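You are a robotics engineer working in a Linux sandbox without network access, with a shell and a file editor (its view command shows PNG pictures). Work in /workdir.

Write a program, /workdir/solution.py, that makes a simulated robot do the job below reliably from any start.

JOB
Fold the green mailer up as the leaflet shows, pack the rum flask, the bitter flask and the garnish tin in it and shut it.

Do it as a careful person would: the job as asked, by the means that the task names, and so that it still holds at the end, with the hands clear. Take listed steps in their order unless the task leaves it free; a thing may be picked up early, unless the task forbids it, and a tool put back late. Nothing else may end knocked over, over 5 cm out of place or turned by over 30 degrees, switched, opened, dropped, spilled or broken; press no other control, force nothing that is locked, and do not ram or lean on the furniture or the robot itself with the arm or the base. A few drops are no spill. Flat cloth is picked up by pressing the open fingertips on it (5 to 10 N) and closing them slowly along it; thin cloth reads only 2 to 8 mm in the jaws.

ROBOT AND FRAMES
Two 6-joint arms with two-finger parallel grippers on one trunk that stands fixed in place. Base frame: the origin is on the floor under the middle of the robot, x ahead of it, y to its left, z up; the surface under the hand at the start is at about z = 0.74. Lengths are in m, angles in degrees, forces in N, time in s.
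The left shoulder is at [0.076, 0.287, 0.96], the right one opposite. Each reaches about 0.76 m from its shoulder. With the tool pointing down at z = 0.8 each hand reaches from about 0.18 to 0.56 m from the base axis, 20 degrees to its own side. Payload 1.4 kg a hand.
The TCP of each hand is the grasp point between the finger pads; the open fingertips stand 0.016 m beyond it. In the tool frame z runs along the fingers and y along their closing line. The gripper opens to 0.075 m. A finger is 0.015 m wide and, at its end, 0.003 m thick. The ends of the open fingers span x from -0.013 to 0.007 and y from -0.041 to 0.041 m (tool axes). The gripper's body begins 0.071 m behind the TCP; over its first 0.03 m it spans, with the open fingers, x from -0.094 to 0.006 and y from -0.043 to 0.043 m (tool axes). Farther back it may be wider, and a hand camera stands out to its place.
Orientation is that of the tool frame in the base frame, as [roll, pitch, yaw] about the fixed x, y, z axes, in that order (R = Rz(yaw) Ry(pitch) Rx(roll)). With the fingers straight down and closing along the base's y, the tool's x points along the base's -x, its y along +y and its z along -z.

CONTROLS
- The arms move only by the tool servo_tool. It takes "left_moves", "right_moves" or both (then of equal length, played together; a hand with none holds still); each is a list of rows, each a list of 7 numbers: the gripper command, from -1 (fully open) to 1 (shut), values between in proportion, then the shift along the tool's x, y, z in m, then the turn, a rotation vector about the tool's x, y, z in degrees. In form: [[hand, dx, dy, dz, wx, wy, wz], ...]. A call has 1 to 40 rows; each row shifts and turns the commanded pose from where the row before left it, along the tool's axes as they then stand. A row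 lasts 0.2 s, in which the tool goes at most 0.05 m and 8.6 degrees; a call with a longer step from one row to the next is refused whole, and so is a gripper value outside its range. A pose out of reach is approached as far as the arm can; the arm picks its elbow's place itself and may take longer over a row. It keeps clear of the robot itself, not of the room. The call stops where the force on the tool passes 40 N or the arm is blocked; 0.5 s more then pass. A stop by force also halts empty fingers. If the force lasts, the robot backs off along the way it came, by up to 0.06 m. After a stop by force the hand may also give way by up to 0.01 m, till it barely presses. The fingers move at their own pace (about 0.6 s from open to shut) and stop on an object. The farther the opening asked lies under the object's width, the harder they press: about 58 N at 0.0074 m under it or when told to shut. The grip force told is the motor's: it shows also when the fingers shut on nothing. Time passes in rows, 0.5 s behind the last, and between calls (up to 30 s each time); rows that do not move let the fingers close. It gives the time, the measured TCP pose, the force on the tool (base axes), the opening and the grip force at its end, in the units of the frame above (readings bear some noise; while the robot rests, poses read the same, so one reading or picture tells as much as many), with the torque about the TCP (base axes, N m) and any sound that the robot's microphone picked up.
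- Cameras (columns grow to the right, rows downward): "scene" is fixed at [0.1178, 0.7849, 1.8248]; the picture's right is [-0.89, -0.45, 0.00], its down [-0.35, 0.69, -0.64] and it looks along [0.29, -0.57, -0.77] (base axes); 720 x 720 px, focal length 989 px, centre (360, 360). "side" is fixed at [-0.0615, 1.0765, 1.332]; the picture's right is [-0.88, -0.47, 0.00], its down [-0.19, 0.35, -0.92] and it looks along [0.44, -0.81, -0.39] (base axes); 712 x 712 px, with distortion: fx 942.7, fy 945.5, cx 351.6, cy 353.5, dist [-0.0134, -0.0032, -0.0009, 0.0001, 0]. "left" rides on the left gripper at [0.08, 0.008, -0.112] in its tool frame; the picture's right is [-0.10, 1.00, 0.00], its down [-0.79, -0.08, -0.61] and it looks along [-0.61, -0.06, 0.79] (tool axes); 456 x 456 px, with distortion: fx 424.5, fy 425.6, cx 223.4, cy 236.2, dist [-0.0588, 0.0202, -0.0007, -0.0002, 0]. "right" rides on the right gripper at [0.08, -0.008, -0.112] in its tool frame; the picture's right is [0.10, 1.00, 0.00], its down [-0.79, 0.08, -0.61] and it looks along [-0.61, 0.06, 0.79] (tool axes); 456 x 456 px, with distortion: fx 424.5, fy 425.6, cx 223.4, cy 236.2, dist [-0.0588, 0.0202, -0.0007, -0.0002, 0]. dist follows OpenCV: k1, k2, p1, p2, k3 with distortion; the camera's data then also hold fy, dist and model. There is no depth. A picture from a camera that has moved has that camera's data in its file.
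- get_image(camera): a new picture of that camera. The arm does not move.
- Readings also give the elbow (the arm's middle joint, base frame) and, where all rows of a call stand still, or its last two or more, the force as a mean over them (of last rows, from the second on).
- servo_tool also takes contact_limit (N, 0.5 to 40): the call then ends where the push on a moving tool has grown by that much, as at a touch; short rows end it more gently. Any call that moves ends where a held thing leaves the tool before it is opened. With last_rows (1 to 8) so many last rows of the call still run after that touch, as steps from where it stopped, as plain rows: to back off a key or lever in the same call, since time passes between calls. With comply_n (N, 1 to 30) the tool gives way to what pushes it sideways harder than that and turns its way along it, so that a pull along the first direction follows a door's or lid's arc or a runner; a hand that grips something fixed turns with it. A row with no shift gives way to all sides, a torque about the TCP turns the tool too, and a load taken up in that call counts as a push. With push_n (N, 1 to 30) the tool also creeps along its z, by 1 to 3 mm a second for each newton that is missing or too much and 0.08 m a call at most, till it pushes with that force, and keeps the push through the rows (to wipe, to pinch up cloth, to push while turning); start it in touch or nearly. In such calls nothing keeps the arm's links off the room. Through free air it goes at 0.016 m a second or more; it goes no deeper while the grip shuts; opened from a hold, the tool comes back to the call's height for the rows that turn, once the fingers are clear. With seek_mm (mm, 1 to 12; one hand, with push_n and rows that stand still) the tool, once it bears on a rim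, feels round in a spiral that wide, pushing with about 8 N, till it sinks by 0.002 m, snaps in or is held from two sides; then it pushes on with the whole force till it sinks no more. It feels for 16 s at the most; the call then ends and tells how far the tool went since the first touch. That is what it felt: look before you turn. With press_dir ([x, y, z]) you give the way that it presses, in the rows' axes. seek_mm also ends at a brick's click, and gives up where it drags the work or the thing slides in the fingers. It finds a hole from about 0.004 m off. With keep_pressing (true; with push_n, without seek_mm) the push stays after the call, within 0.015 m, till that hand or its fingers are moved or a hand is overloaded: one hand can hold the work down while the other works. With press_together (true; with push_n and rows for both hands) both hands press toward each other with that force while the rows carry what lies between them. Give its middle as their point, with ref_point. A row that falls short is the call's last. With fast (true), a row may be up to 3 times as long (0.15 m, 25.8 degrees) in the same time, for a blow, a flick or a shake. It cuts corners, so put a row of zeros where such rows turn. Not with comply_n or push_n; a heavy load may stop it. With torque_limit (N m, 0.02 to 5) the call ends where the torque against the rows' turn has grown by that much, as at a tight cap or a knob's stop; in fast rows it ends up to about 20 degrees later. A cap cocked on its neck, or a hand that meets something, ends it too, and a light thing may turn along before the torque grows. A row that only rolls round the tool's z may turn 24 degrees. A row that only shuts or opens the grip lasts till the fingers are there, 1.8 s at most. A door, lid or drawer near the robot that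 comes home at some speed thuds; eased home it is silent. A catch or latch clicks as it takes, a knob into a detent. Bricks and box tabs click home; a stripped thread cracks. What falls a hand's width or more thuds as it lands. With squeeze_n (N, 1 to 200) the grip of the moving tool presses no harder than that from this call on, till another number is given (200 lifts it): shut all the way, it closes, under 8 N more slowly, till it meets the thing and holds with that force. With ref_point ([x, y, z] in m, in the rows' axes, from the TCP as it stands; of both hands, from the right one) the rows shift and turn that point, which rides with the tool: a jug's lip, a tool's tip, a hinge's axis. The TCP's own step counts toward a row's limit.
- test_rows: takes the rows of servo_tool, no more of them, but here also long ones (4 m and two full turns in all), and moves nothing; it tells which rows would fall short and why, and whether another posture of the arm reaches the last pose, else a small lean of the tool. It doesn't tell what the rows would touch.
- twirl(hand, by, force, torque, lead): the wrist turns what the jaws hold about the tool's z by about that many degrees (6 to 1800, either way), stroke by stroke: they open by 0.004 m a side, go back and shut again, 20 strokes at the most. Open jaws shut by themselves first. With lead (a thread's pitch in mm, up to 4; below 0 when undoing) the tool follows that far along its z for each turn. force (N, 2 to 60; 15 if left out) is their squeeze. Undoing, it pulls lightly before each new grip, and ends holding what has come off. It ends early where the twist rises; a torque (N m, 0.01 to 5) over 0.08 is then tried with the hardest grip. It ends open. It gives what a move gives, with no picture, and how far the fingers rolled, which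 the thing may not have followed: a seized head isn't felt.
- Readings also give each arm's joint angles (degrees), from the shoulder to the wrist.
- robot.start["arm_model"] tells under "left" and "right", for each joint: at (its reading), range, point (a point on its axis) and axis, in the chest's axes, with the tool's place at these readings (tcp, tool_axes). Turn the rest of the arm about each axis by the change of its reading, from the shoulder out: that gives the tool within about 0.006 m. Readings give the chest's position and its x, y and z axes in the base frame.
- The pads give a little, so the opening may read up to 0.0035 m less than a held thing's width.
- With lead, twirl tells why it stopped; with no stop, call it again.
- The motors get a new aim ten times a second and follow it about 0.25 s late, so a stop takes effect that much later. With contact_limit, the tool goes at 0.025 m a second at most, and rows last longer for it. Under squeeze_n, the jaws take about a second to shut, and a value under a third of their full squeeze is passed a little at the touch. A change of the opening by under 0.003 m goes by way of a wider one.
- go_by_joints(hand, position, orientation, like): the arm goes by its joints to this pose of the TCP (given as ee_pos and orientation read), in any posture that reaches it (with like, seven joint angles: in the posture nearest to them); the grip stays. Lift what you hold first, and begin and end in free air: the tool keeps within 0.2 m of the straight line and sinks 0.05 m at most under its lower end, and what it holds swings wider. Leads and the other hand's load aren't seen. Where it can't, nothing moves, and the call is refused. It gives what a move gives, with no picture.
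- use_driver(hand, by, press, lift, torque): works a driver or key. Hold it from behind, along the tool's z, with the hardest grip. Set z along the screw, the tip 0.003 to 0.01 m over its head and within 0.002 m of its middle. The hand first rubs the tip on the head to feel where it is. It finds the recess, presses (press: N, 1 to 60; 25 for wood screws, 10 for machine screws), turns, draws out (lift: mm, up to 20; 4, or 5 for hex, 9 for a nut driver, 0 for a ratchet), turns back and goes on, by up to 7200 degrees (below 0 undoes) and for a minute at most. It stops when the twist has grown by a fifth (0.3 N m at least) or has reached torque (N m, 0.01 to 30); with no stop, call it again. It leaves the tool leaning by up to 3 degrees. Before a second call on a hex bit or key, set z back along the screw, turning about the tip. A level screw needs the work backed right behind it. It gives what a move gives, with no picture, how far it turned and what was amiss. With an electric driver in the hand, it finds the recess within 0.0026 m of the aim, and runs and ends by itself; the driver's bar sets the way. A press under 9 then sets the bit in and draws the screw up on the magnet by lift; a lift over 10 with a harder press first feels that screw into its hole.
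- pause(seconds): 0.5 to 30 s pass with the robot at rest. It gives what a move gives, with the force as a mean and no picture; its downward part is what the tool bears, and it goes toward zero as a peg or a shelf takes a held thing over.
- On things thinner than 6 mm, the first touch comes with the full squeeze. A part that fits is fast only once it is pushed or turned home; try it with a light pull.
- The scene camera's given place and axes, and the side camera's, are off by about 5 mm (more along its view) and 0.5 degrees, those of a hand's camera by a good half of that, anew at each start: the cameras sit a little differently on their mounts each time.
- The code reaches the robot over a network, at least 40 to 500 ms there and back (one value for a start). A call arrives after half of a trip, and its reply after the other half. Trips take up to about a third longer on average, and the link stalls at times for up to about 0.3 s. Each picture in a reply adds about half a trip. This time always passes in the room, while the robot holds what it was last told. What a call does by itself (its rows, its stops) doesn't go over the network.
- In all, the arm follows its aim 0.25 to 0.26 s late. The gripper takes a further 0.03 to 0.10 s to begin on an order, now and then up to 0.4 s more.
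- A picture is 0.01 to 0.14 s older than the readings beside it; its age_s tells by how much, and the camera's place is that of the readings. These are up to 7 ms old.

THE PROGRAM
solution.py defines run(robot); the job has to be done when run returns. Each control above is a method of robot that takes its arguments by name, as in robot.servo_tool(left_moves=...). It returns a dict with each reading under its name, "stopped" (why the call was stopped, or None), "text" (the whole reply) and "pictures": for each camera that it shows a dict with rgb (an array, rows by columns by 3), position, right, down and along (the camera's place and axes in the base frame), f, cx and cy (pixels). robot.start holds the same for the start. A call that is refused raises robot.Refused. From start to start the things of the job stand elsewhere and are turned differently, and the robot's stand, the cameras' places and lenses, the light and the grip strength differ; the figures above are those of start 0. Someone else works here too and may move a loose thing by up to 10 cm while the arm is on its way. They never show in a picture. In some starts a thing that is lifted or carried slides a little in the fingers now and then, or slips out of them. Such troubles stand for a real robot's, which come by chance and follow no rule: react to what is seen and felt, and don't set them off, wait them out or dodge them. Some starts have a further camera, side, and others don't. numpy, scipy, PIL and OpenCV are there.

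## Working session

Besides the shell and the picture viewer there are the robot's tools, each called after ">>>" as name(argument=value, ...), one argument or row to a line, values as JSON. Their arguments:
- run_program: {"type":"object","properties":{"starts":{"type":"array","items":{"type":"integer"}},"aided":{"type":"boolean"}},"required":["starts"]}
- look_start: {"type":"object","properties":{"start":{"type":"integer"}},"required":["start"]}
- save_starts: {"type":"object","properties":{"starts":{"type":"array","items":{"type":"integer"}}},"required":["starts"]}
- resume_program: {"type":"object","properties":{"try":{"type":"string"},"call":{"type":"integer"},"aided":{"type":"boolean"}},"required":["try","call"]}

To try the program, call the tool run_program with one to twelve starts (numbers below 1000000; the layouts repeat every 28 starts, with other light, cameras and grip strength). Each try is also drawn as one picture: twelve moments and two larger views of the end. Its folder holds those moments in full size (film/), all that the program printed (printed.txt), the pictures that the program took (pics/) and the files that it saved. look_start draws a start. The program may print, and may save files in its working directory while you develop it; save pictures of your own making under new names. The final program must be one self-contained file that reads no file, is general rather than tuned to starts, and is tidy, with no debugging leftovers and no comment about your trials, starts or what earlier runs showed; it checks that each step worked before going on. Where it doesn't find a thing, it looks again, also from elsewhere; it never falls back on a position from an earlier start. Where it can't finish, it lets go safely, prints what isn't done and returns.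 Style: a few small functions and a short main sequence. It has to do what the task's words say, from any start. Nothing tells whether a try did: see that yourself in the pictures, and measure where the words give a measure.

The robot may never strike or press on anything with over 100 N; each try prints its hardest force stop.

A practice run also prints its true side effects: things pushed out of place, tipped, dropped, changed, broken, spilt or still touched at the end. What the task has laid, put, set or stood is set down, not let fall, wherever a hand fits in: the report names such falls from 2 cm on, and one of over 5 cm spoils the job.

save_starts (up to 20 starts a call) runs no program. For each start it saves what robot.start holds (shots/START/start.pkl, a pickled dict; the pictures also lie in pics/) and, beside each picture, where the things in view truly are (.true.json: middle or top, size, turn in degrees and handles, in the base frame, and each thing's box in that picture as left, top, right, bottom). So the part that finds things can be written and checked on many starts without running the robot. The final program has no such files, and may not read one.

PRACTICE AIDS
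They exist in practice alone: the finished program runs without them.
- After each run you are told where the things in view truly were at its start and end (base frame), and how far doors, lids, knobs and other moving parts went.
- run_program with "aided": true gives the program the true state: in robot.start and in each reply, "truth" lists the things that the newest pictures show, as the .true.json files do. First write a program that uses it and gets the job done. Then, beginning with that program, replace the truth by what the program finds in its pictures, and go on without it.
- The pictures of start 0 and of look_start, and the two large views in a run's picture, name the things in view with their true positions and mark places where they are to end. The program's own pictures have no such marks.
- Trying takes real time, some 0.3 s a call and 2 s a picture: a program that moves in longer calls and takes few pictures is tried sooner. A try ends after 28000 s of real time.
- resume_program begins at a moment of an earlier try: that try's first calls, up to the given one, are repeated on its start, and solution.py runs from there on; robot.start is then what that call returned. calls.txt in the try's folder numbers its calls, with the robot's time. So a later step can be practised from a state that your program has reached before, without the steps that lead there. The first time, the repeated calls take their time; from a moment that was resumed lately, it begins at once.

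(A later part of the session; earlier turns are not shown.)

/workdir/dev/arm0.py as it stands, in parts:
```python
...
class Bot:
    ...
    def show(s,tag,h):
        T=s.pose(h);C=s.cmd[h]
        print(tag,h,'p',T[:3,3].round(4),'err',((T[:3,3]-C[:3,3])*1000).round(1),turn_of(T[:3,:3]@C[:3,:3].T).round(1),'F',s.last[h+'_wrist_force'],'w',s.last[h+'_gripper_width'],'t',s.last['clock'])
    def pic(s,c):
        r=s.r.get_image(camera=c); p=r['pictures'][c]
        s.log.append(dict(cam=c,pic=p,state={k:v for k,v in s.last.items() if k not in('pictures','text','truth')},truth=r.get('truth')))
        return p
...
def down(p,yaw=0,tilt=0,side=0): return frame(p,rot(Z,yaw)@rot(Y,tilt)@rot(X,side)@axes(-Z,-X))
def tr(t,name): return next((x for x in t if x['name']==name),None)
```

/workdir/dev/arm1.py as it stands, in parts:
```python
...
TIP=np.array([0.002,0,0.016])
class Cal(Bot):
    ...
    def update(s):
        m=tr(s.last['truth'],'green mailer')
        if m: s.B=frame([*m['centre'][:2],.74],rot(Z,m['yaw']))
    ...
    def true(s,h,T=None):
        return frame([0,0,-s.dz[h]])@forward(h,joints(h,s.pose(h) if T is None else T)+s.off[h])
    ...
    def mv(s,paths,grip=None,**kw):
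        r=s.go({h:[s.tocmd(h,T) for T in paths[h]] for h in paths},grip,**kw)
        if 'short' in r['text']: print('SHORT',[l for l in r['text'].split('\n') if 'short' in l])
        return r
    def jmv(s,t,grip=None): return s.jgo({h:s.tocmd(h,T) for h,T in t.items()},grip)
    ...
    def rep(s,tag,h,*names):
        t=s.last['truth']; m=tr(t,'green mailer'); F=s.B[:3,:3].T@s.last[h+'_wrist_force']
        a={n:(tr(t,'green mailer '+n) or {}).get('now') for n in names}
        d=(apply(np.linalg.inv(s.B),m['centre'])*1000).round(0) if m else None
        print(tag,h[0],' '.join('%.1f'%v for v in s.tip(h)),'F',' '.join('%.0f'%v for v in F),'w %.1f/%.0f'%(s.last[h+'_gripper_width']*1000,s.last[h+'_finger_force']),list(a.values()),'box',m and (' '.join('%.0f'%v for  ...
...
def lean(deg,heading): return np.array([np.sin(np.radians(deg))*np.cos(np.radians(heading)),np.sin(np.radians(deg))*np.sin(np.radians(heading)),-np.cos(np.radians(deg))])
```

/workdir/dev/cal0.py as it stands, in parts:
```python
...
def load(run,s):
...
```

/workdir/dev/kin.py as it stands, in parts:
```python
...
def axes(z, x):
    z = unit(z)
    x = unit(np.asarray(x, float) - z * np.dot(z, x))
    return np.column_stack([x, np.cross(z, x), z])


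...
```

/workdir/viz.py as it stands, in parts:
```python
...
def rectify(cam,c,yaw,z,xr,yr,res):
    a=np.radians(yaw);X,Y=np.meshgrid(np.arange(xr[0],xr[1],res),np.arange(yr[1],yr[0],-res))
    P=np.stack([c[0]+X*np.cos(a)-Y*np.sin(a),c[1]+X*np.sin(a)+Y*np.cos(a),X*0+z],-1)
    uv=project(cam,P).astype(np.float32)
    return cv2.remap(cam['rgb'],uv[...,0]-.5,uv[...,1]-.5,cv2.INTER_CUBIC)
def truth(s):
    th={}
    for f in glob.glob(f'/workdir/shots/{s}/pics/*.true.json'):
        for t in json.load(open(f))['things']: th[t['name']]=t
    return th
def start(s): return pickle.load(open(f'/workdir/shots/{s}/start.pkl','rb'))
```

```bash
cd /workdir; ls start0/pics pics | head -50; ls runs/014_start26 runs/014_start26/pics; cat runs/014_start26/printed.txt | head -60; cat dev/fit0.py; cat dev/cal1.py; cat viz.py mont.py
```

```text
pics:

start0/pics:
000_left.json
000_left.png
000_right.json
000_right.png
000_scene.json
000_scene.png
000_side.json
000_side.png
runs/014_start26:
calls.txt
film
film.png
pics
printed.txt
solution.py

runs/014_start26/pics:
000_left.json
000_left.png
000_right.json
000_right.png
000_scene.json
000_scene.png
000_side.json
000_side.png
019_side.json
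019_side.png
022_side.json
022_side.png
025_side.json
025_side.png
032_side.json
032_side.png
pin l -41.4 -46.5 -2.1 F 4 -8 27 w 74.6/0 [0.0] box ('0 -0 1', -97.0, 0)
sq l -41.6 -46.0 -1.9 F 4 -4 29 w 74.2/16 [0.0] box ('0 -0 1', -97.0, 0)
rot-5 l -42.2 -46.5 -2.1 F 5 -5 28 w 73.8/16 [7.9] box ('0 -0 1', -97.0, 0)
    [-0.29, -1.15, -0.3]
rot-12 l -41.9 -46.4 -1.6 F 4 -2 23 w 73.2/16 [16.4] box ('0 -0 1', -97.0, 0)
    [-0.22, -1.0, -0.26]
rot-18 l -42.7 -48.2 -1.3 F 3 -1 19 w 67.9/8 [22.5] box ('0 -0 1', -97.0, 0)
    [-0.16, -0.76, -0.07]
rot-24 l -43.3 -49.0 -2.8 F 2 -0 16 w 59.1/0 [5.0] box ('0 -0 2', -97.0, 0)
    [-0.15, -0.48, -0.1]
open l -43.2 -54.4 -0.1 F 3 0 19 w 74.2/0 [5.0] box ('0 -0 1', -97.0, 0)
up l -41.0 -43.2 49.7 F 3 4 -1 w 75.1/0 [5.0] box ('0 -0 2', -97.0, 0)
hold r 74.2 -23.0 -0.0 F 11 -1 23 w 0.1/38 [] box ('0 -0 1', -97.0, 0)
pre l -51.4 -130.8 8.8 F 0 -0 3 w 75.1/0 [5.0] box ('0 -0 1', -97.0, 0)
under l -52.6 -114.0 1.9 F 0 -2 3 w 75.1/0 [6.3] box ('-1 -0 1', -97.0, 0)
lift l -52.7 -111.3 14.0 F 2 1 -7 w 75.1/0 [16.5] box ('-1 1 2', -97.0, 0)
lift l -57.0 -105.1 10.3 F -2 -3 0 w 75.1/0 [14.2] box ('-3 5 1', -99.0, 0)
fold l -59.7 -98.9 22.5 F -3 -4 -3 w 75.1/0 [20.9] box ('-4 7 5', -101.0, 2)
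 left p [0.3526 0.1381 0.8015] err [ -7.5   9.3 -10. ] [2.5 2.9 0.2] F [-3.7, 3.1, -2.9] w 0.0751 t 35.0
rel l -56.5 -104.5 8.2 F -0 -0 1 w 75.1/0 [11.5] box ('-4 8 1', -101.0, 0)
 left p [0.3457 0.1361 0.7876] err [-2.9  5.9 -3.8] [1.6 1.4 0.1] F [-0.1, 0.5, 1.5] w 0.0751 t 36.5
fold l -65.1 -86.2 30.7 F -3 -3 -6 w 75.1/0 [22.7] box ('-6 17 8', -105.0, 4)
 left p [0.3665 0.141  0.8094] err [-10.   14.1 -12.7] [3.9 3.7 0.8] F [-2.9, 3.7, -5.6] w 0.0751 t 39.3
rel l -51.3 -101.0 8.2 F -1 1 2 w 75.1/0 [6.5] box ('-6 17 1', -106.0, 0)
 left p [0.3478 0.1315 0.7879] err [0.1 1.3 0.3] [ 0.1  0.2 -0.1] F [0.6, 0.6, 2.3] w 0.0751 t 41.4
import sys; sys.path[:0]=['/workdir','/workdir/dev']
from viz import *
from kin import *
from scipy.optimize import least_squares
from scipy.ndimage import map_coordinates
half=[(11,-119.4),(95,-119.4),(95,-117.3),(123,-115.7),(147.8,-101.8),(147.8,-62.5),(147.8,-57.7),(161.3,-57.7),(161.3,-53.9),(168,-53.8),(229.6,-50.8),(229.6,50.8),(168,53.8),(161.3,53.9),(161.3,57.7),(147.8,57.7),(147.8,62.5),(147.8,101.8),(123,115.7),(95,117.3),(87.2,122),(100.5,125.1),(110.5,130.9),(120.5,139.6),(130.5,151.6),(141.4,168.5),(141.4,203.8),(87.2,222.8),(87.2,229.2),(82.6,229.2),(82.6,265),(80,274),(76.5,279.4),(70.5,283.6),(62,285.8)]
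poly=np.array(half+[(-x,y) for x,y in half[::-1]])/1000
def samples(poly,step=.004):
    P=[];N=[]
    for a,b in zip(poly,np.roll(poly,-1,0)):
        L=np.linalg.norm(b-a)
        if L<.011 or (abs(a[0])<.012 and abs(b[0])<.012): continue
        d=(b-a)/L
        for t in np.arange(.003,L-.003,step): P.append(a+d*t);N.append([d[1],-d[0]])
    return np.array(P),np.array(N)
def chroma(rgb):
    f=cv2.GaussianBlur(rgb.astype(np.float32),(0,0),.6)
    return (f[...,1]-f[...,0])/(f[...,1]+f[...,0]+10)
def moved(cam,x):
    R=Rotation.from_rotvec(x[:3]).as_matrix();c=dict(cam)
    for k in('right','down','along'): c[k]=R@np.asarray(cam[k])
    c['position']=np.asarray(cam['position'])+x[3:6];return c
def fitcam(cam,T,poly,ranges=(25,12,6,3,3),x0=None,thick=.0028):
    P,N=samples(poly);g=chroma(cam['rgb']);x=np.zeros(6) if x0 is None else x0
    W=apply(T,np.c_[P,np.full(len(P),thick)]);Nw=np.c_[N,0*P[:,0]]@T[:3,:3].T
    facing=((np.asarray(cam['position'])-W)*Nw).sum(1)>0
    #W[facing,2]-=thick
    for r in ranges:
        c=moved(cam,x);u=project(c,W);t=project(c,W+np.cross(Z,Nw)*.001)-u;n=np.c_[t[:,1],-t[:,0]];n/=np.linalg.norm(n,axis=1)[:,None]
        n*=np.sign(((project(c,W+Nw*.001)-u)*n).sum(1))[:,None]
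        s=np.arange(-r-3,r+3.1,.5);pts=u[:,None]+s[None,:,None]*n[:,None]
        v=map_coordinates(g,[pts[...,1]-.5,pts[...,0]-.5],order=1,cval=np.nan)
        ok=(v[:,:-12]>.04)&(v[:,12:]<-.05)
        sc=np.where(ok,v[:,4:-8]-v[:,8:-4],0);sc=np.nan_to_num(sc);k=sc.argmax(1);good=sc.max(1)>.04
        k=np.clip(k,1,sc.shape[1]-2);i=np.arange(len(k));a,b,cc=sc[i,k-1],sc[i,k],sc[i,k+1]
        off=s[6:-6][k]+.5*np.clip(.5*(a-cc)/(a-2*b+cc-1e-9),-1,1);tgt=u+off[:,None]*n
        good&=((W-c['position'])@c['along']>.05)
        if good.sum()<20: return x,0,9
        res=lambda x:np.r_[((project(moved(cam,x),W[good])-tgt[good])*n[good]).sum(1),x[:3]/.2,x[3:]/.05]
        o=least_squares(res,x,loss='soft_l1',f_scale=max(.3,r/10));x=o.x
    return x,good.sum(),np.median(abs(o.fun[:-6]))
if __name__=='__main__':
    acc=0;n=0
    for s in range(28):
        m=truth(s)['green mailer'];T=frame([*m['centre'][:2],.74],rot(Z,m['yaw']));d=start(s);o=[s]
        for cn in('scene','left'):
            cam=d['pictures'][cn];x,k,e=fitcam(cam,T,poly,(40,25,12,6,3,3) if cn=='left' else (15,8,4,3))
            if cn=='scene' or (k>100 and e<.5):
                im=rectify(moved(cam,x),m['centre'],m['yaw'],.7428,(-.24,.24),(-.13,.295),.00025).astype(np.float32)
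                if cn=='scene': acc=acc+im;n+=1
            if cn=='left': print(s,k,round(e,2),np.degrees(x[:3]).round(1),(x[3:]*1000).round(1),end=' | ');c=moved(cam,x);tcp=np.array(d['left_ee_pos']);print('tcp err',((Rotation.from_rotvec(x[:3]).apply(tcp-cam['position'])+c['position']-tcp)*1000).round(1))
    im=acc/n;np.save('/tmp/avg.npy',im)
from cal0 import *
out=pickle.load(open('/tmp/cal.pkl','rb'))
def grav(h,q):
    F=chain(h,q);s=SIDE[h];ax=[-s*Z,Y,Y,Y,s*X,s*Z]
    com=[(1,[0,0,.132],1.4),(2,[.125,0,.05],1.0),(3,[.02,0,-.06],.45),(4,[0,0,0],.4),(5,[0,0,-.07],.7)]
    t=np.zeros(6)
    for i in range(6):
        for j,c,m in com:
            if j>=i: t[i]+=np.cross(apply(F[j],c)-F[i][:3,3],[0,0,-9.81*m])@(F[i][:3,:3]@ax[i])
    return t
for model in ('off','off+grav','off+grav+sign','off+grav+gain','off+base'):
  print(model)
  for s,(B,D) in out.items():
    for h in D:
        ds=D[h];M0=inv(ds[0]['T'])@ds[0]['Cr'];qs=[joints(h,d['T']) for d in ds];gs=[grav(h,q) for q in qs]
        def res(x,show=False):
            r=[]
            for d,q,g in zip(ds,qs,gs):
                qq=q+x[:6]
                if 'grav' in model: qq=qq+x[15:21]*g
                if 'sign' in model: qq=qq+x[21:27]*np.tanh(g/.05)
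                if 'gain' in model: qq=qq+x[21:27]*(q-np.mean(qs,0))/60
                T=forward(h,qq)@M0@p6(x[6:12])
                if 'base' in model: T=p6(x[21:27]/100)@T
                W=frame([x[12],x[13],0])@frame(B[:3,3])@frame(R=rot(Z,x[14]))@frame(-B[:3,3])
                C=W@d['C'];e=log6(inv(C)@T);k=[0,0,.3]
                ep=apply(T,k)-apply(C,k)
                r.append(np.r_[np.degrees(e[:3])/.2,ep*1000])
            if show: return np.array(r)
            return np.r_[np.ravel(r),x[:6]/5,x[6:9]/.03,x[9:12]/.005,x[12:14]/.0005,x[14]/.3,x[15:27]/2]
        o=least_squares(res,np.zeros(27),loss='soft_l1');r=res(o.x,1);x=o.x
        np.set_printoptions(precision=2)
        print(' ',s,h,'rms deg',(r[:,:3].std(0)*.2),'mm',r[:,3:].std(0),'off',x[:6],'mnt',np.degrees(x[6:9]),x[9:12]*1000,'g',x[15:21],x[21:27] if model.count('+')>1 or 'base' in model else '')
import numpy as np,cv2,json,pickle,glob
def project(cam,P):
    P=np.asarray(P,float); d=P-np.asarray(cam['position'])
    x=d@np.asarray(cam['right']);y=d@np.asarray(cam['down']);z=d@np.asarray(cam['along'])
    x=x/z;y=y/z
    if cam.get('dist') is not None:
        k1,k2,p1,p2,k3=cam['dist'];r2=x*x+y*y;g=1+k1*r2+k2*r2*r2+k3*r2**3
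        x,y=x*g+2*p1*x*y+p2*(r2+2*x*x),y*g+p1*(r2+2*y*y)+2*p2*x*y
    return np.stack([cam['f']*x+cam['cx'],cam.get('fy',cam['f'])*y+cam['cy']],-1)
def rectify(cam,c,yaw,z,xr,yr,res):
    a=np.radians(yaw);X,Y=np.meshgrid(np.arange(xr[0],xr[1],res),np.arange(yr[1],yr[0],-res))
    P=np.stack([c[0]+X*np.cos(a)-Y*np.sin(a),c[1]+X*np.sin(a)+Y*np.cos(a),X*0+z],-1)
    uv=project(cam,P).astype(np.float32)
    return cv2.remap(cam['rgb'],uv[...,0]-.5,uv[...,1]-.5,cv2.INTER_CUBIC)
def truth(s):
    th={}
    for f in glob.glob(f'/workdir/shots/{s}/pics/*.true.json'):
        for t in json.load(open(f))['things']: th[t['name']]=t
    return th
def start(s): return pickle.load(open(f'/workdir/shots/{s}/start.pkl','rb'))
import sys,glob,cv2,numpy as np
# usage: mont.py out cols size files...
out,cols,size=sys.argv[1],int(sys.argv[2]),int(sys.argv[3]);fs=sys.argv[4:]
ims=[]
for f in fs:
    im=cv2.imread(f);h,w=im.shape[:2];k=size/max(h,w)
    im=cv2.resize(im,None,fx=k,fy=k,interpolation=cv2.INTER_AREA if k<1 else cv2.INTER_CUBIC)
    c=np.zeros((size,size,3),np.uint8);c[:im.shape[0],:im.shape[1]]=im[:size,:size]
    cv2.putText(c,f.split('/')[-1][:-4],(3,14),0,.45,(255,255,255),1);ims.append(c)
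while len(ims)%cols: ims.append(np.zeros((size,size,3),np.uint8))
cv2.imwrite(out,np.vstack([np.hstack(ims[i:i+cols]) for i in range(0,len(ims),cols)]))
```

View /workdir/start0/pics/000_scene.png

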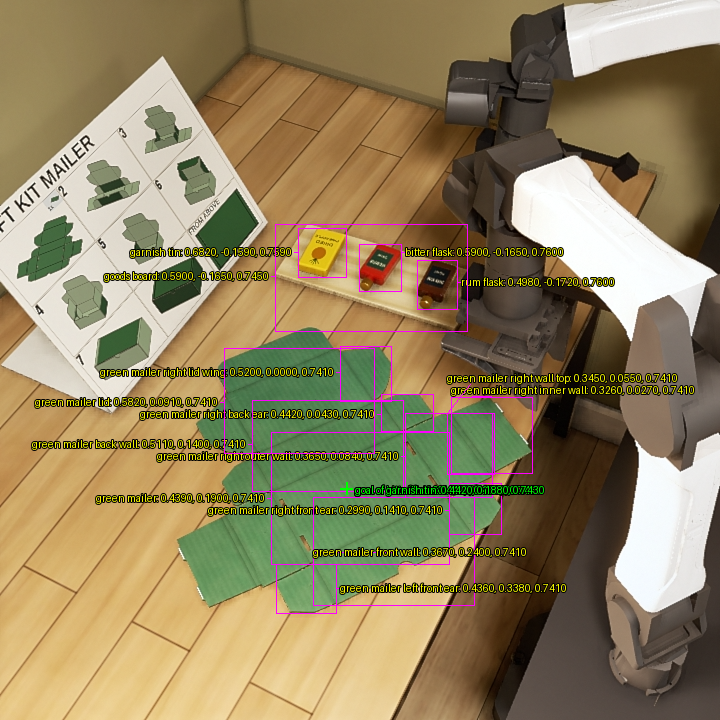

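```bash
cd /workdir; python3 -c "
from viz import *
t=truth(26)
for k,v in t.items():
    if 'mailer ' not in k or 'front wall' in k or 'lid'==k[-3:]: print(v)
import json
print(json.load(open('shots/26/pics/000_scene.true.json')).keys())
"
cat > dev/lay.py <<'E'
import sys; sys.path[:0]=['/workdir','/workdir/dev']
from viz import *
ims=[]
for s in range(28):
    d=start(s);cam=d['pictures']['scene']
    im=rectify(cam,(0,0),-90,.74,(-.75,.6),(0.0,1.05),.005)[...,::-1].copy()
    px=lambda p:(int((-p[1]+.75)/.005),int((1.05-p[0])/.005))
    for p in((.06,.3),(.06,-.3),(.42,0)): cv2.circle(im,px(p),2,(0,0,255),-1)
    cv2.putText(im,str(s),(3,14),0,.5,(255,255,255),2);ims.append(im)
cv2.imwrite('/tmp/lay.png',np.vstack([np.hstack(ims[i:i+6]+[ims[0]*0]*(6-len(ims[i:i+6]))) for i in range(0,28,6)]))
E
python3 dev/lay.py
```

```text
{'name': 'green mailer', 'centre': [0.434, 0.072, 0.741], 'size': [0.196, 0.113, 0.003], 'yaw': -97.0, 'tilt': 0, 'foot_top_z': [0.74, 0.743], 'box': [157, 148, 368, 246]}
{'name': 'rum flask', 'centre': [0.603, -0.36, 0.76], 'size': [0.042, 0.088, 0.02], 'yaw': 101.0, 'tilt': 0, 'foot_top_z': [0.75, 0.77]}
{'name': 'bitter flask', 'centre': [0.585, -0.27, 0.76], 'size': [0.042, 0.088, 0.02], 'yaw': 97.0, 'tilt': 0, 'foot_top_z': [0.75, 0.77]}
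{'name': 'garnish tin', 'centre': [0.567, -0.18, 0.759], 'size': [0.048, 0.085, 0.018], 'yaw': 104.0, 'tilt': 0, 'foot_top_z': [0.75, 0.768]}
{'name': 'green mailer front wall', 'centre': [0.346, 0.082, 0.741], 'moves': 'turns', 'axis': [0.11, 0.99, 0.0], 'pivot': [0.377, 0.078, 0.741], 'now': 0.0, 'shut_open': [90.0, 0.0], 'box': [152, 81, 380, 152]}
dict_keys(['time_s', 'things'])
```

View /tmp/lay.png

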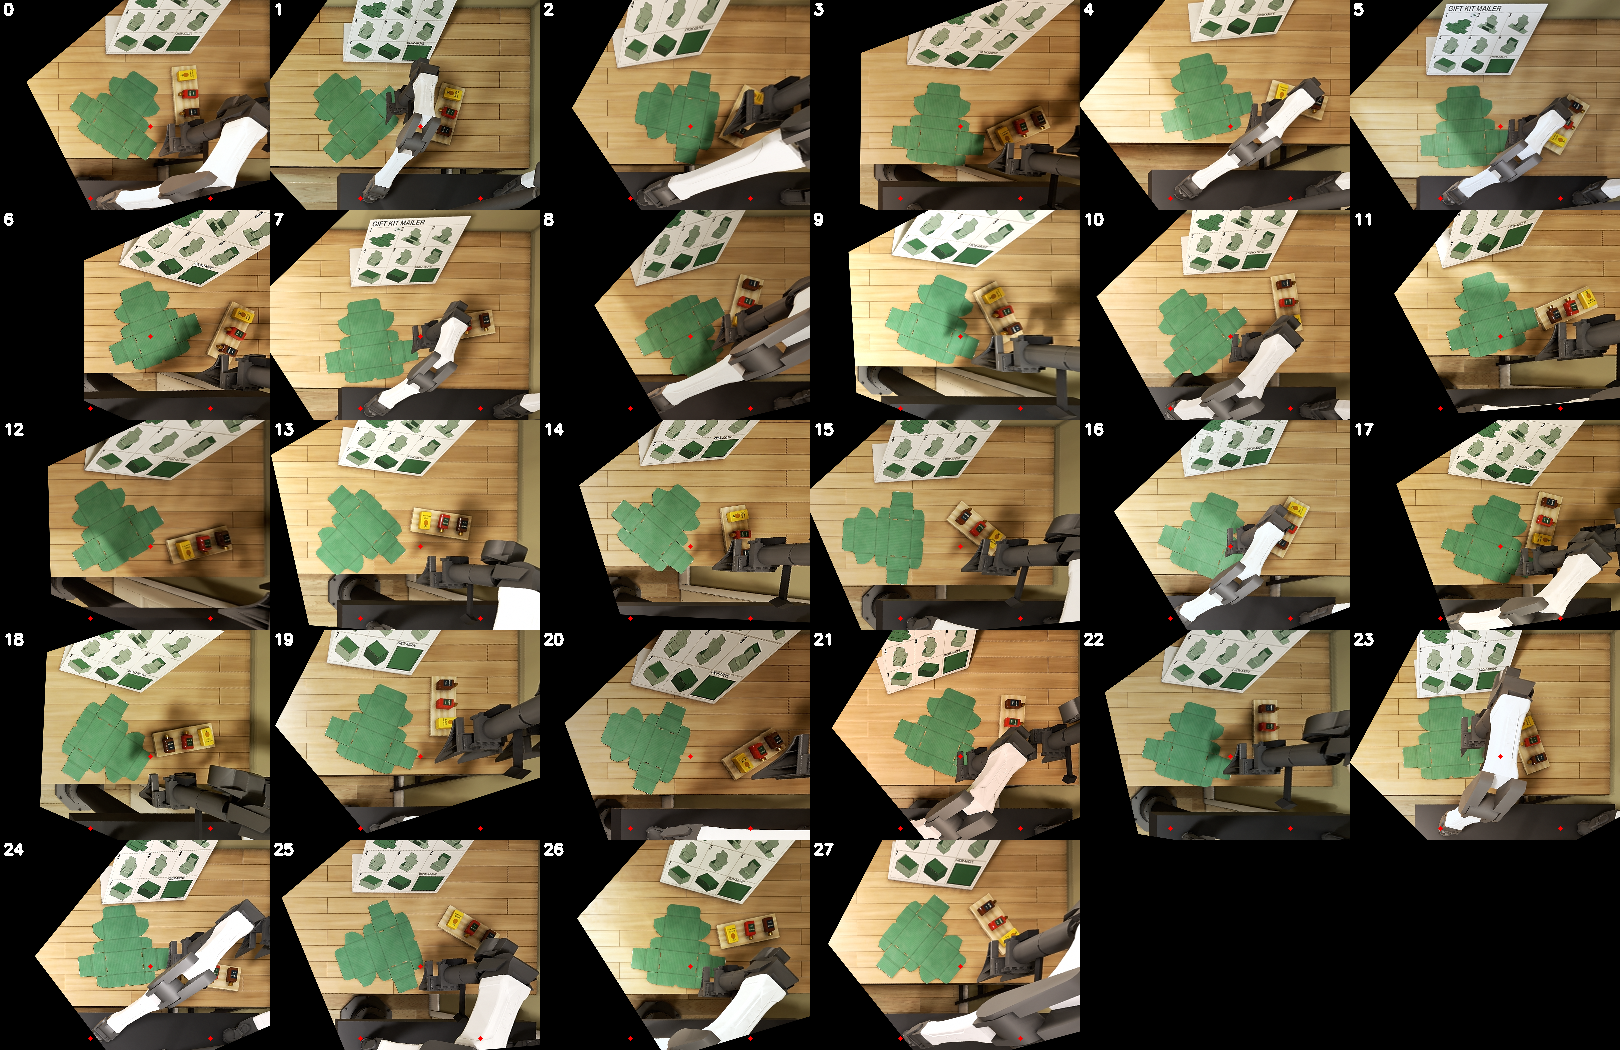

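```bash
cd /workdir; cat > solution.py <<'E'
import sys; sys.path[:0]=['/workdir/dev']
from arm1 import *
G=lambda w:1-2*w/75
def run(robot):
    b=Cal(robot)
    xl=[-1,0,0]; sg=np.sign(axes(-Z,xl)[1,1])
    def P(p,tilt,w): return b.P(p,lean(tilt,90),xl,np.array([.002,sg*w/2000,.016]))
    b.jmv({'right':down([.3,-.25,.95]),'left':P([-40,-46,60],2,75)},{'left':-1,'right':1})
    b.tp['left']=np.array([.002,sg*.0375,.016]); b.dz['left']=.001
    W='front wall'
    for sq,dz,ts in ((18,-15,(-8,-16)),(16,-15,(-8,-16,-24)),(14,-15,(-10,-20,-30))):
        b.mv({'left':[P([-40,-45,25],1,75)]},{'left':-1});b.mv({'left':[P([-40,-45,5],1,75),P([-40,-45,dz],1,75)]},step=.005); b.rep('pin','left',W)
        b.mv({'left':[P([-40,-45,dz],1,73)]*5},{'left':G(50)},squeeze_n=sq); b.rep('sq','left',W)
        for t in ts:
            b.mv({'left':[P([-40,-45,dz],t,72)]},turn=2); b.rep('rot%d'%t,'left',W)
        b.mv({'left':[P([-40,-45,dz],t,73)]*3},{'left':-1})
        b.mv({'left':[P([-40,-45,25],t,75)]});b.rep('up','left',W)
    a=tr(b.last['truth'],'green mailer '+W)['now']
    arc=lambda a,r,x=-40:[x,-56.5-r*np.cos(np.radians(a)),1.4+r*np.sin(np.radians(a))]
    b.tp['left']=TIP; b.update()
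    Q=lambda a,r:b.P(arc(a,r),lean(90-a,90),xl)
    a=max(a,28)
    b.mv({'left':[P([-40,-45,70],0,75)]})
    b.jmv({'left':Q(a+10,110)},{'left':G(30)})
    b.mv({'left':[Q(a,80),Q(a,30)]},step=.015,squeeze_n=200); b.rep('at','left',W);b.pic('side')
    for top in (60,90,110,125):
        b.mv({'left':[Q(a,30)]*4},{'left':1}); b.rep('shut','left',W)
        b.mv({'left':[Q(t,30) for t in np.linspace(a,top,12)]},turn=5); b.rep('fold%d'%top,'left',W); b.show('','left'); print('   T',b.last['left_torque'])
        if top==110: b.pic('side')
        a=top-18
        b.mv({'left':[Q(t,30) for t in np.linspace(top,a,4)]},turn=5); b.rep('back','left',W); print('   T',b.last['left_torque'])
        b.mv({'left':[Q(a,30)]*3},{'left':G(40)}); b.rep('free','left',W)
        a=tr(b.last['truth'],'green mailer '+W)['now']; b.update()
        b.mv({'left':[Q(a,30)]})
    b.last=robot.pause(seconds=15); b.rep('wait','left',W)
E
```

```text
(no output)
```

>>> run_program(
  starts=[26],
  aided=true,
)

```text
start 26: the program crashed; ended at 60 s after 32 calls; force stops 0; side effects: none; picture: runs/015_start26/film.png
truly, at the start (base frame, m): green mailer middle [0.434, 0.072, 0.741], turned -97.0 degrees; rum flask middle [0.603, -0.36, 0.76], turned 101.0 degrees; green mailer inside top [0.437, 0.071, 0.743], turned -97.0 degrees; bitter flask middle [0.585, -0.27, 0.76], turned 97.0 degrees; garnish tin middle [0.567, -0.18, 0.759], turned 104.0 degrees; green mailer front wall middle [0.346, 0.082, 0.741], turned to 0.0 degrees (shut 90.0, open 0.0); green mailer right front ear middle [0.334, -0.038, 0.741], turned to -0.0 degrees (shut 90.0, open 0.0); green mailer left front ear middle [0.361, 0.201, 0.741], turned to -0.0 degrees (shut 90.0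, open 0.0); green mailer right outer wall middle [0.419, -0.058, 0.741], turned to -0.0 degrees (shut 90.0, open 0.0); green mailer right wall top middle [0.415, -0.092, 0.741], turned to 0.0 degrees (shut 90.0, open 0.0); green mailer right inner wall middle [0.411, -0.126, 0.741], turned to 0.0 degrees (shut 90.0, open 0.0); green mailer left outer wall middle [0.448, 0.201, 0.741], turned to -0.0 degrees (shut 90.0, open 0.0); green mailer back wall middle [0.521, 0.062, 0.741], turned to -0.0 degrees (shut 90.0, open 0.0); green mailer right back ear middle [0.506, -0.057, 0.741], turned to 0.0 degrees (shut 90.0, open 0.0); green mailer left wall top middle [0.452, 0.235, 0.741], turned to 0.0 degrees (shut 90.0, open 0.0); green mailer left inner wall middle [0.456, 0.269, 0.741], turned to 0.0 degrees (shut 90.0, open 0.0)
truly, at the end (base frame, m): green mailer middle [0.437, 0.072, 0.742], turned -97.0 degrees; rum flask middle [0.603, -0.36, 0.76], turned 101.0 degrees; green mailer inside top [0.441, 0.072, 0.743], turned -97.0 degrees; bitter flask middle [0.585, -0.27, 0.76], turned 97.0 degrees; garnish tin middle [0.567, -0.18, 0.759], turned 104.0 degrees; green mailer front wall middle [0.35, 0.083, 0.746], turned to 8.7 degrees (shut 90.0, open 0.0); green mailer left front ear middle [0.365, 0.202, 0.746], turned to 0.1 degrees (shut 90.0, open 0.0); green mailer right front ear middle [0.337, -0.037, 0.746], turned to 0.0 degrees (shut 90.0, open 0.0); green mailer left outer wall middle [0.452, 0.202, 0.742], turned to 0.1 degrees (shut 90.0, open 0.0); green mailer left wall top middle [0.456, 0.236, 0.742], turned to -0.0 degrees (shut 90.0, open 0.0); green mailer left inner wall middle [0.46, 0.27, 0.742], turned to -0.0 degrees (shut 90.0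, open 0.0); green mailer right outer wall middle [0.422, -0.057, 0.742], turned to 0.0 degrees (shut 90.0, open 0.0); green mailer back wall middle [0.524, 0.062, 0.742], turned to -0.1 degrees (shut 90.0, open 0.0); green mailer left back ear middle [0.537, 0.181, 0.742], turned to 0.0 degrees (shut 90.0, open 0.0); green mailer right wall top middle [0.418, -0.091, 0.742], turned to -0.0 degrees (shut 90.0, open 0.0); green mailer right inner wall middle [0.414, -0.125, 0.742], turned to -0.0 degrees (shut 90.0, open 0.0)
truly, parts that move: green mailer front wall turns from 90 (shut) to 0 (open) degrees: 0 at the start, 0 to 33.2 on the way, 8.7 at the end; green mailer right front ear turns from 90 (shut) to 0 (open) degrees: -0 at the start, -0 to -0 on the way, 0 at the end; green mailer left front ear turns from 90 (shut) to 0 (open) degrees: -0 at the start, -0 to 0.1 on the way, 0.1 at the end; green mailer right outer wall turns from 90 (shut) to 0 (open) degrees: -0 at the start, -0 to 0.2 on the way, 0 at the end; green mailer right wall top turns from 90 (shut) to 0 (open) degrees: 0 at the start, 0 to 0 on the way, -0 at the end; green mailer right inner wall turns from 90 (shut) to 0 (open) degrees: 0 at the start, 0 to 0 on the way, -0 at the end; green mailer left outer wall turns from 90 (shut) to 0 (open) degrees: -0 at the start, -0 to 0.2 on the way, 0.1 at the end; green mailer back wall turns from 90 (shut) to 0 (open) degrees: -0 at the start, -0.1 to -0 on the way, -0.1 at the end
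[6.8] box ('-0 1 2', -97.0, 0)
pin l -40.9 -45.1 -3.2 F 3 -7 28 w 74.2/0 [6.8] box ('-0 1 1', -97.0, 0)
sq l -41.2 -44.6 -3.0 F 5 -7 28 w 73.9/13 [6.8] box ('-0 1 1', -97.0, 0)
rot-10 l -41.4 -44.5 -2.1 F 3 -3 26 w 72.8/15 [21.0] box ('-0 1 1', -97.0, 0)
rot-20 l -41.6 -45.0 -1.6 F 3 -1 22 w 70.4/8 [33.2] box ('-0 1 1', -97.0, 0)
rot-30 l -42.6 -49.4 -4.6 F 3 5 10 w 49.5/0 [8.7] box ('-0 2 2', -97.0, 0)
up l -38.7 -46.4 23.6 F -0 0 -2 w 75.2/0 [8.7] box ('-0 3 2', -97.0, 0)
NOTE ["left hand out of reach, approached as far as the arm can: row 2 (row 2: the arm would meet the robot's body; short by 0.011 m and 3.0 degrees)"]
SHORT ["left hand out of reach, approached as far as the arm can: row 2 (row 2: the arm would meet the robot's body; short by 0.011 m and 3.0 degrees)"]
at l -38.6 -136.2 57.4 F 0 -2 3 w 30.1/0 [8.7] box ('-0 0 2', -97.0, 0)
shut l -38.5 -136.2 57.5 F -1 0 0 w 0.0/39 [8.7] box ('-0 0 2', -97.0, 0)
fold60 l -38.9 -124.1 68.1 F -3 -2 0 w 0.0/38 [8.7] box ('-0 0 2', -97.0, 0)
 left p [0.3099 0.1241 0.8226] err [-51.4   5.1  41.2] [0.9 6.3 0.4] F [-2.1, 2.8, 0.3] w 0.0 t 56.1
   T [0.03, -0.1, 0.01]
back l -38.9 -131.8 63.0 F 2 1 -1 w 0.0/39 [8.7] box ('-0 0 2', -97.0, 0)
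   T [0.05, -0.01, 0.07]
free l -38.8 -131.7 63.3 F -2 -1 0 w 40.0/0 [8.7] box ('-0 0 2', -97.0, 0)
Traceback (most recent call last):
  File "solution.py", line 34, in run
    b.mv({'left':[Q(a,30)]})
    ~~~~^^^^^^^^^^^^^^^^^^^^
  File "/workdir/dev/arm1.py", line 19, in mv
    r=s.go({h:[s.tocmd(h,T) for T in paths[h]] for h in paths},grip,**kw)
               ~~~~~~~^^^^^
  File "/workdir/dev/arm1.py", line 11, in tocmd
    T=frame([0,0,s.dz[h]])@T; q=joints(h,T); assert q is not None and margin(h,T)>1,(h,q,T)
                                                    ^^^^^^^^^^^^^^^^^^^^^^^^^^^^^^^
AssertionError: ('left', array([  60.955059  ,   77.88575263,  144.09124409, -117.39982574,
        143.05876832,  -78.25827542]), array([[ 1.21869343e-01,  1.50133345e-01,  9.81125803e-01,
         3.40420391e-01],
       [ 9.92546152e-01, -1.84340568e-02, -1.20467101e-01,
         1.22143858e-01],
       [-9.15548373e-18,  9.88493887e-01, -1.51260820e-01,
         7.49357998e-01],
       [ 0.00000000e+00,  0.00000000e+00,  0.00000000e+00,
         1.00000000e+00]]))
```

```bash
cd /workdir; head -18 runs/015_start26/printed.txt; python3 mont.py /tmp/a.png 1 600 runs/015_start26/pics/0*[1-9]_side.png
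```

```text
pin l -41.9 -46.5 -3.2 F 4 -6 28 w 75.2/0 [0.0] box ('0 -0 1', -97.0, 0)
sq l -42.0 -46.1 -3.2 F 5 -10 29 w 74.6/14 [0.2] box ('0 -0 1', -97.0, 0)
rot-8 l -42.6 -46.5 -2.2 F 6 -4 26 w 74.1/15 [11.1] box ('0 -0 1', -97.0, 0)
rot-16 l -42.3 -46.9 -1.6 F 3 -1 22 w 71.6/10 [21.1] box ('0 -0 1', -97.0, 0)
up l -40.8 -45.0 24.8 F 2 3 -2 w 74.8/0 [4.0] box ('0 -0 2', -97.0, 0)
pin l -42.4 -46.4 -3.8 F 4 -7 29 w 74.6/0 [3.1] box ('0 -0 1', -97.0, 0)
sq l -42.5 -46.0 -3.9 F 5 -8 29 w 74.3/15 [2.7] box ('0 -0 1', -97.0, 0)
rot-8 l -42.6 -46.6 -2.7 F 4 -4 26 w 74.2/15 [14.4] box ('0 -0 1', -97.0, 0)
rot-16 l -42.8 -47.6 -1.7 F 3 -2 22 w 68.8/9 [23.9] box ('0 -0 1', -97.0, 0)
rot-24 l -43.9 -49.9 -4.9 F 0 -1 15 w 49.9/0 [6.8] box ('0 -0 2', -97.0, 0)
up l -37.4 -45.1 24.9 F -2 -7 1 w 75.0/0 [6.8] box ('-0 1 2', -97.0, 0)
pin l -40.9 -45.1 -3.2 F 3 -7 28 w 74.2/0 [6.8] box ('-0 1 1', -97.0, 0)
sq l -41.2 -44.6 -3.0 F 5 -7 28 w 73.9/13 [6.8] box ('-0 1 1', -97.0, 0)
rot-10 l -41.4 -44.5 -2.1 F 3 -3 26 w 72.8/15 [21.0] box ('-0 1 1', -97.0, 0)
rot-20 l -41.6 -45.0 -1.6 F 3 -1 22 w 70.4/8 [33.2] box ('-0 1 1', -97.0, 0)
rot-30 l -42.6 -49.4 -4.6 F 3 5 10 w 49.5/0 [8.7] box ('-0 2 2', -97.0, 0)
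up l -38.7 -46.4 23.6 F -0 0 -2 w 75.2/0 [8.7] box ('-0 3 2', -97.0, 0)
NOTE ["left hand out of reach, approached as far as the arm can: row 2 (row 2: the arm would meet the robot's body; short by 0.011 m and 3.0 degrees)"]
```

View /tmp/a.png

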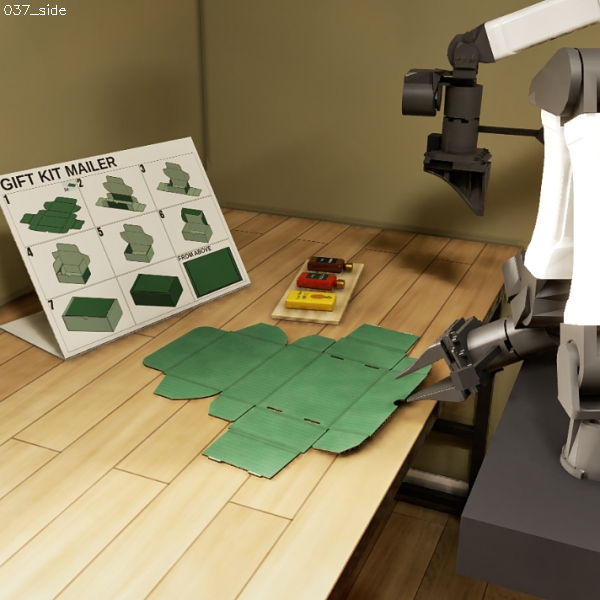

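```bash
cd /workdir; cat > solution.py <<'E'
import sys; sys.path[:0]=['/workdir/dev']
from arm1 import *
G=lambda w:1-2*w/75
def run(robot):
    b=Cal(robot)
    xl=[0,-1,0]; sg=np.sign(axes(-Z,xl)[0,1]); W='left front ear'
    def P(p,tilt,w): return b.P(p,lean(tilt,0),xl,np.array([.002,sg*w/2000,.016]))
    ang=lambda:tr(b.last['truth'],'green mailer '+W)['now']
    b.jmv({'right':down([.3,-.25,.95]),'left':P([-80,-82,60],2,75)},{'left':-1,'right':1})
    b.tp['left']=np.array([.002,sg*.0375,.016]); b.dz['left']=.001
    for sq,dz,ts in ((10,-15,(-10,-20,-30)),(10,-15,(-10,-20,-30)),(10,-15,(-10,-20,-30))):
        b.mv({'left':[P([-80,-82,45],1,75)]},{'left':-1});b.mv({'left':[P([-80,-82,5],1,75),P([-80,-82,dz],1,75)]},step=.008); b.rep('pin','left',W)
        b.mv({'left':[P([-80,-82,dz],1,70)]*5},{'left':G(30)},squeeze_n=sq); b.rep('sq','left',W)
        for t in ts:
            b.mv({'left':[P([-80,-82,dz],t,b.last['left_gripper_width']*1000)]},turn=2.5); b.rep('rot%d'%t,'left',W)
        w=b.last['left_gripper_width']*1000
        b.mv({'left':[P([-80,-82,dz],1,w)]},turn=4); b.rep('back','left',W)
        b.mv({'left':[P([-80,-82,10],1,w)]},{'left':-1})
        b.mv({'left':[P([-80,-82,55],0,75)]});b.rep('up','left',W); b.update()
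        if ang()>25: break
    a=ang()
    arc=lambda a,r,y=-85:[-95-r*np.cos(np.radians(a)),y,1.4+r*np.sin(np.radians(a))]
    b.tp['left']=TIP; b.update()
    Q=lambda a,r:b.P(arc(a,r),lean(90-a,0),xl)
    a=max(a,25)
    b.jmv({'left':Q(a+10,100)},{'left':G(30)})
    b.mv({'left':[Q(a,70),Q(a,28)]},step=.015,squeeze_n=200); b.rep('at','left',W);b.pic('side')
    for top in (60,90,110,130):
        b.mv({'left':[Q(a,28)]*4},{'left':1}); b.rep('shut','left',W)
        b.mv({'left':[Q(t,28) for t in np.linspace(a,top,8)]},turn=8); b.rep('fold%d'%top,'left',W); print('   T',b.last['left_torque'])
        if top==110: b.pic('side')
        a=top-18
        b.mv({'left':[Q(t,28) for t in np.linspace(top,a,4)]},turn=8)
        b.mv({'left':[Q(a,28)]*3},{'left':G(60)}); b.rep('free','left',W)
        b.last=robot.pause(seconds=5); b.rep('wait','left',W)
        a=ang(); b.update()
        b.mv({'left':[Q(a,28)]})
    b.last=robot.pause(seconds=15); b.rep('wait','left',W)
E
```

```text
(no output)
```

>>> run_program(
  starts=[26],
  aided=true,
)

```text
start 26: the program ran to its end; ended at 133 s after 57 calls; force stops 1, the hardest at 40 N; side effects: none; picture: runs/016_start26/film.png
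truly, at the start (base frame, m): green mailer middle [0.434, 0.072, 0.741], turned -97.0 degrees; rum flask middle [0.603, -0.36, 0.76], turned 101.0 degrees; green mailer inside top [0.437, 0.071, 0.743], turned -97.0 degrees; bitter flask middle [0.585, -0.27, 0.76], turned 97.0 degrees; garnish tin middle [0.567, -0.18, 0.759], turned 104.0 degrees; green mailer front wall middle [0.346, 0.082, 0.741], turned to 0.0 degrees (shut 90.0, open 0.0); green mailer right front ear middle [0.334, -0.038, 0.741], turned to -0.0 degrees (shut 90.0, open 0.0); green mailer left front ear middle [0.361, 0.201, 0.741], turned to -0.0 degrees (shut 90.0, open 0.0); green mailer right outer wall middle [0.419, -0.058, 0.741], turned to -0.0 degrees (shut 90.0, open 0.0); green mailer right wall top middle [0.415, -0.092, 0.741], turned to 0.0 degrees (shut 90.0, open 0.0); green mailer right inner wall middle [0.411, -0.126, 0.741], turned to 0.0 degrees (shut 90.0, open 0.0); green mailer left outer wall middle [0.448, 0.201, 0.741], turned to -0.0 degrees (shut 90.0, open 0.0); green mailer back wall middle [0.521, 0.062, 0.741], turned to -0.0 degrees (shut 90.0, open 0.0); green mailer right back ear middle [0.506, -0.057, 0.741], turned to 0.0 degrees (shut 90.0, open 0.0); green mailer left wall top middle [0.452, 0.235, 0.741], turned to 0.0 degrees (shut 90.0, open 0.0); green mailer left inner wall middle [0.456, 0.269, 0.741], turned to 0.0 degrees (shut 90.0, open 0.0)
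truly, at the end (base frame, m): green mailer middle [0.433, 0.065, 0.742], turned -94.0 degrees; rum flask middle [0.603, -0.36, 0.76], turned 101.0 degrees; green mailer inside top [0.437, 0.064, 0.743], turned -94.0 degrees; bitter flask middle [0.585, -0.27, 0.76], turned 97.0 degrees; garnish tin middle [0.567, -0.18, 0.759], turned 104.0 degrees; green mailer left front ear middle [0.354, 0.175, 0.765], turned to 66.9 degrees (shut 90.0, open 0.0); green mailer left outer wall middle [0.442, 0.194, 0.742], turned to 0.0 degrees (shut 90.0, open 0.0); green mailer left wall top middle [0.444, 0.229, 0.742], turned to -0.0 degrees (shut 90.0, open 0.0); green mailer front wall middle [0.346, 0.07, 0.742], turned to 0.6 degrees (shut 90.0, open 0.0); green mailer left inner wall middle [0.446, 0.263, 0.742], turned to -0.0 degrees (shut 90.0, open 0.0); green mailer left back ear middle [0.527, 0.179, 0.742], turned to 0.0 degrees (shut 90.0, open 0.0); green mailer back wall middle [0.521, 0.059, 0.742], turned to -0.0 degrees (shut 90.0, open 0.0); green mailer right front ear middle [0.339, -0.049, 0.742], turned to 0.3 degrees (shut 90.0, open 0.0); green mailer right outer wall middle [0.425, -0.065, 0.742], turned to -0.0 degrees (shut 90.0, open 0.0); green mailer left lid wing middle [0.615, 0.163, 0.742], turned to 0.1 degrees (shut 90.0, open 0.0); green mailer right inner wall middle [0.42, -0.134, 0.742], turned to 0.0 degrees (shut 90.0, open 0.0)
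truly, parts that move: green mailer front wall turns from 90 (shut) to 0 (open) degrees: 0 at the start, -0.3 to 0.7 on the way, 0.6 at the end; green mailer right front ear turns from 90 (shut) to 0 (open) degrees: -0 at the start, -0 to 0.3 on the way, 0.3 at the end; green mailer left front ear turns from 90 (shut) to 0 (open) degrees: -0 at the start, -0.2 to 130 on the way, 66.9 at the end; green mailer right outer wall turns from 90 (shut) to 0 (open) degrees: -0 at the start, -0 to 0.2 on the way, -0 at the end; green mailer right wall top turns from 90 (shut) to 0 (open) degrees: 0 at the start, 0 to 0 on the way, 0 at the end; green mailer right inner wall turns from 90 (shut) to 0 (open) degrees: 0 at the start, 0 to 0 on the way, 0 at the end; green mailer left outer wall turns from 90 (shut) to 0 (open) degrees: -0 at the start, -0 to 0.3 on the way, 0 at the end; green mailer back wall turns from 90 (shut) to 0 (open) degrees: -0 at the start, -0.1 to 0.1 on the way, -0 at the end
 1, the hardest at 40 N']
STOP stopped in row 6 (left hand): the force on the tool passed its limit at 40 N (the readings
at l -123.8 -87.9 14.7 F -2 1 -2 w 29.5/0 [19.6] box ('0 0 2', -96.0, 0)
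NOTE ['stops so far: 1, the hardest at 40 N']
shut l -120.7 -85.7 12.8 F -0 -2 0 w 2.1/53 [25.3] box ('4 2 2', -96.0, 0)
NOTE ['stops so far: 1, the hardest at 40 N']
fold60 l -107.7 -84.1 26.4 F -0 3 2 w 2.1/53 [59.0] box ('5 4 1', -96.0, 0)
   T [-0.05, -0.09, 0.02]
NOTE ['stops so far: 1, the hardest at 40 N']
NOTE ['stops so far: 1, the hardest at 40 N']
free l -114.3 -84.8 22.1 F -0 0 2 w 60.2/0 [28.5] box ('4 3 2', -96.0, 0)
wait l -114.3 -84.8 22.1 F -1 1 2 w 60.2/0 [28.5] box ('4 3 2', -96.0, 0)
NOTE ['stops so far: 1, the hardest at 40 N']
NOTE ['stops so far: 1, the hardest at 40 N']
shut l -119.1 -84.8 16.2 F 1 -0 1 w 2.1/53 [27.9] box ('3 1 3', -96.0, 1)
NOTE ['stops so far: 1, the hardest at 40 N']
fold90 l -94.0 -83.9 30.1 F -1 -4 2 w 2.1/53 [89.1] box ('3 -1 2', -96.0, 0)
   T [-0.06, -0.03, -0.04]
NOTE ['stops so far: 1, the hardest at 40 N']
NOTE ['stops so far: 1, the hardest at 40 N']
free l -103.3 -84.8 27.4 F -0 -0 0 w 60.2/0 [43.9] box ('3 -1 2', -96.0, 0)
wait l -103.3 -84.8 27.3 F 0 -1 -0 w 60.2/0 [43.9] box ('3 -1 2', -96.0, 0)
NOTE ['stops so far: 1, the hardest at 40 N']
NOTE ['stops so far: 1, the hardest at 40 N']
shut l -115.3 -84.9 20.1 F -1 -0 -1 w 2.0/53 [44.0] box ('1 -1 2', -96.0, 0)
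NOTE ['stops so far: 1, the hardest at 40 N']
fold110 l -84.6 -84.7 28.8 F -1 -3 4 w 2.0/53 [109.3] box ('2 -2 2', -96.0, 0)
   T [-0.13, -0.06, -0.11]
NOTE ['stops so far: 1, the hardest at 40 N']
NOTE ['stops so far: 1, the hardest at 40 N']
free l -92.2 -83.6 30.2 F 0 0 0 w 59.9/0 [55.7] box ('3 -2 2', -95.0, 0)
wait l -92.3 -83.6 30.2 F 0 -0 1 w 59.9/0 [55.7] box ('3 -2 2', -95.0, 0)
NOTE ['stops so far: 1, the hardest at 40 N']
NOTE ['stops so far: 1, the hardest at 40 N']
shut l -110.7 -84.8 24.1 F -0 -0 0 w 2.2/52 [55.8] box ('2 0 2', -95.0, 0)
NOTE ['stops so far: 1, the hardest at 40 N']
fold130 l -77.5 -84.7 23.9 F -3 -5 3 w 2.2/54 [130.0] box ('-1 2 2', -94.0, 0)
   T [-0.07, 0.01, -0.08]
NOTE ['stops so far: 1, the hardest at 40 N']
NOTE ['stops so far: 1, the hardest at 40 N']
free l -85.8 -85.5 26.7 F 0 1 0 w 59.3/0 [78.1] box ('-1 2 2', -94.0, 0)
wait l -85.9 -85.5 26.7 F 1 1 0 w 59.3/0 [78.0] box ('-1 2 2', -94.0, 0)
NOTE ['stops so far: 1, the hardest at 40 N']
wait l -101.2 -84.8 27.7 F 0 1 -0 w 59.3/0 [66.9] box ('0 0 2', -94.0, 0)
```

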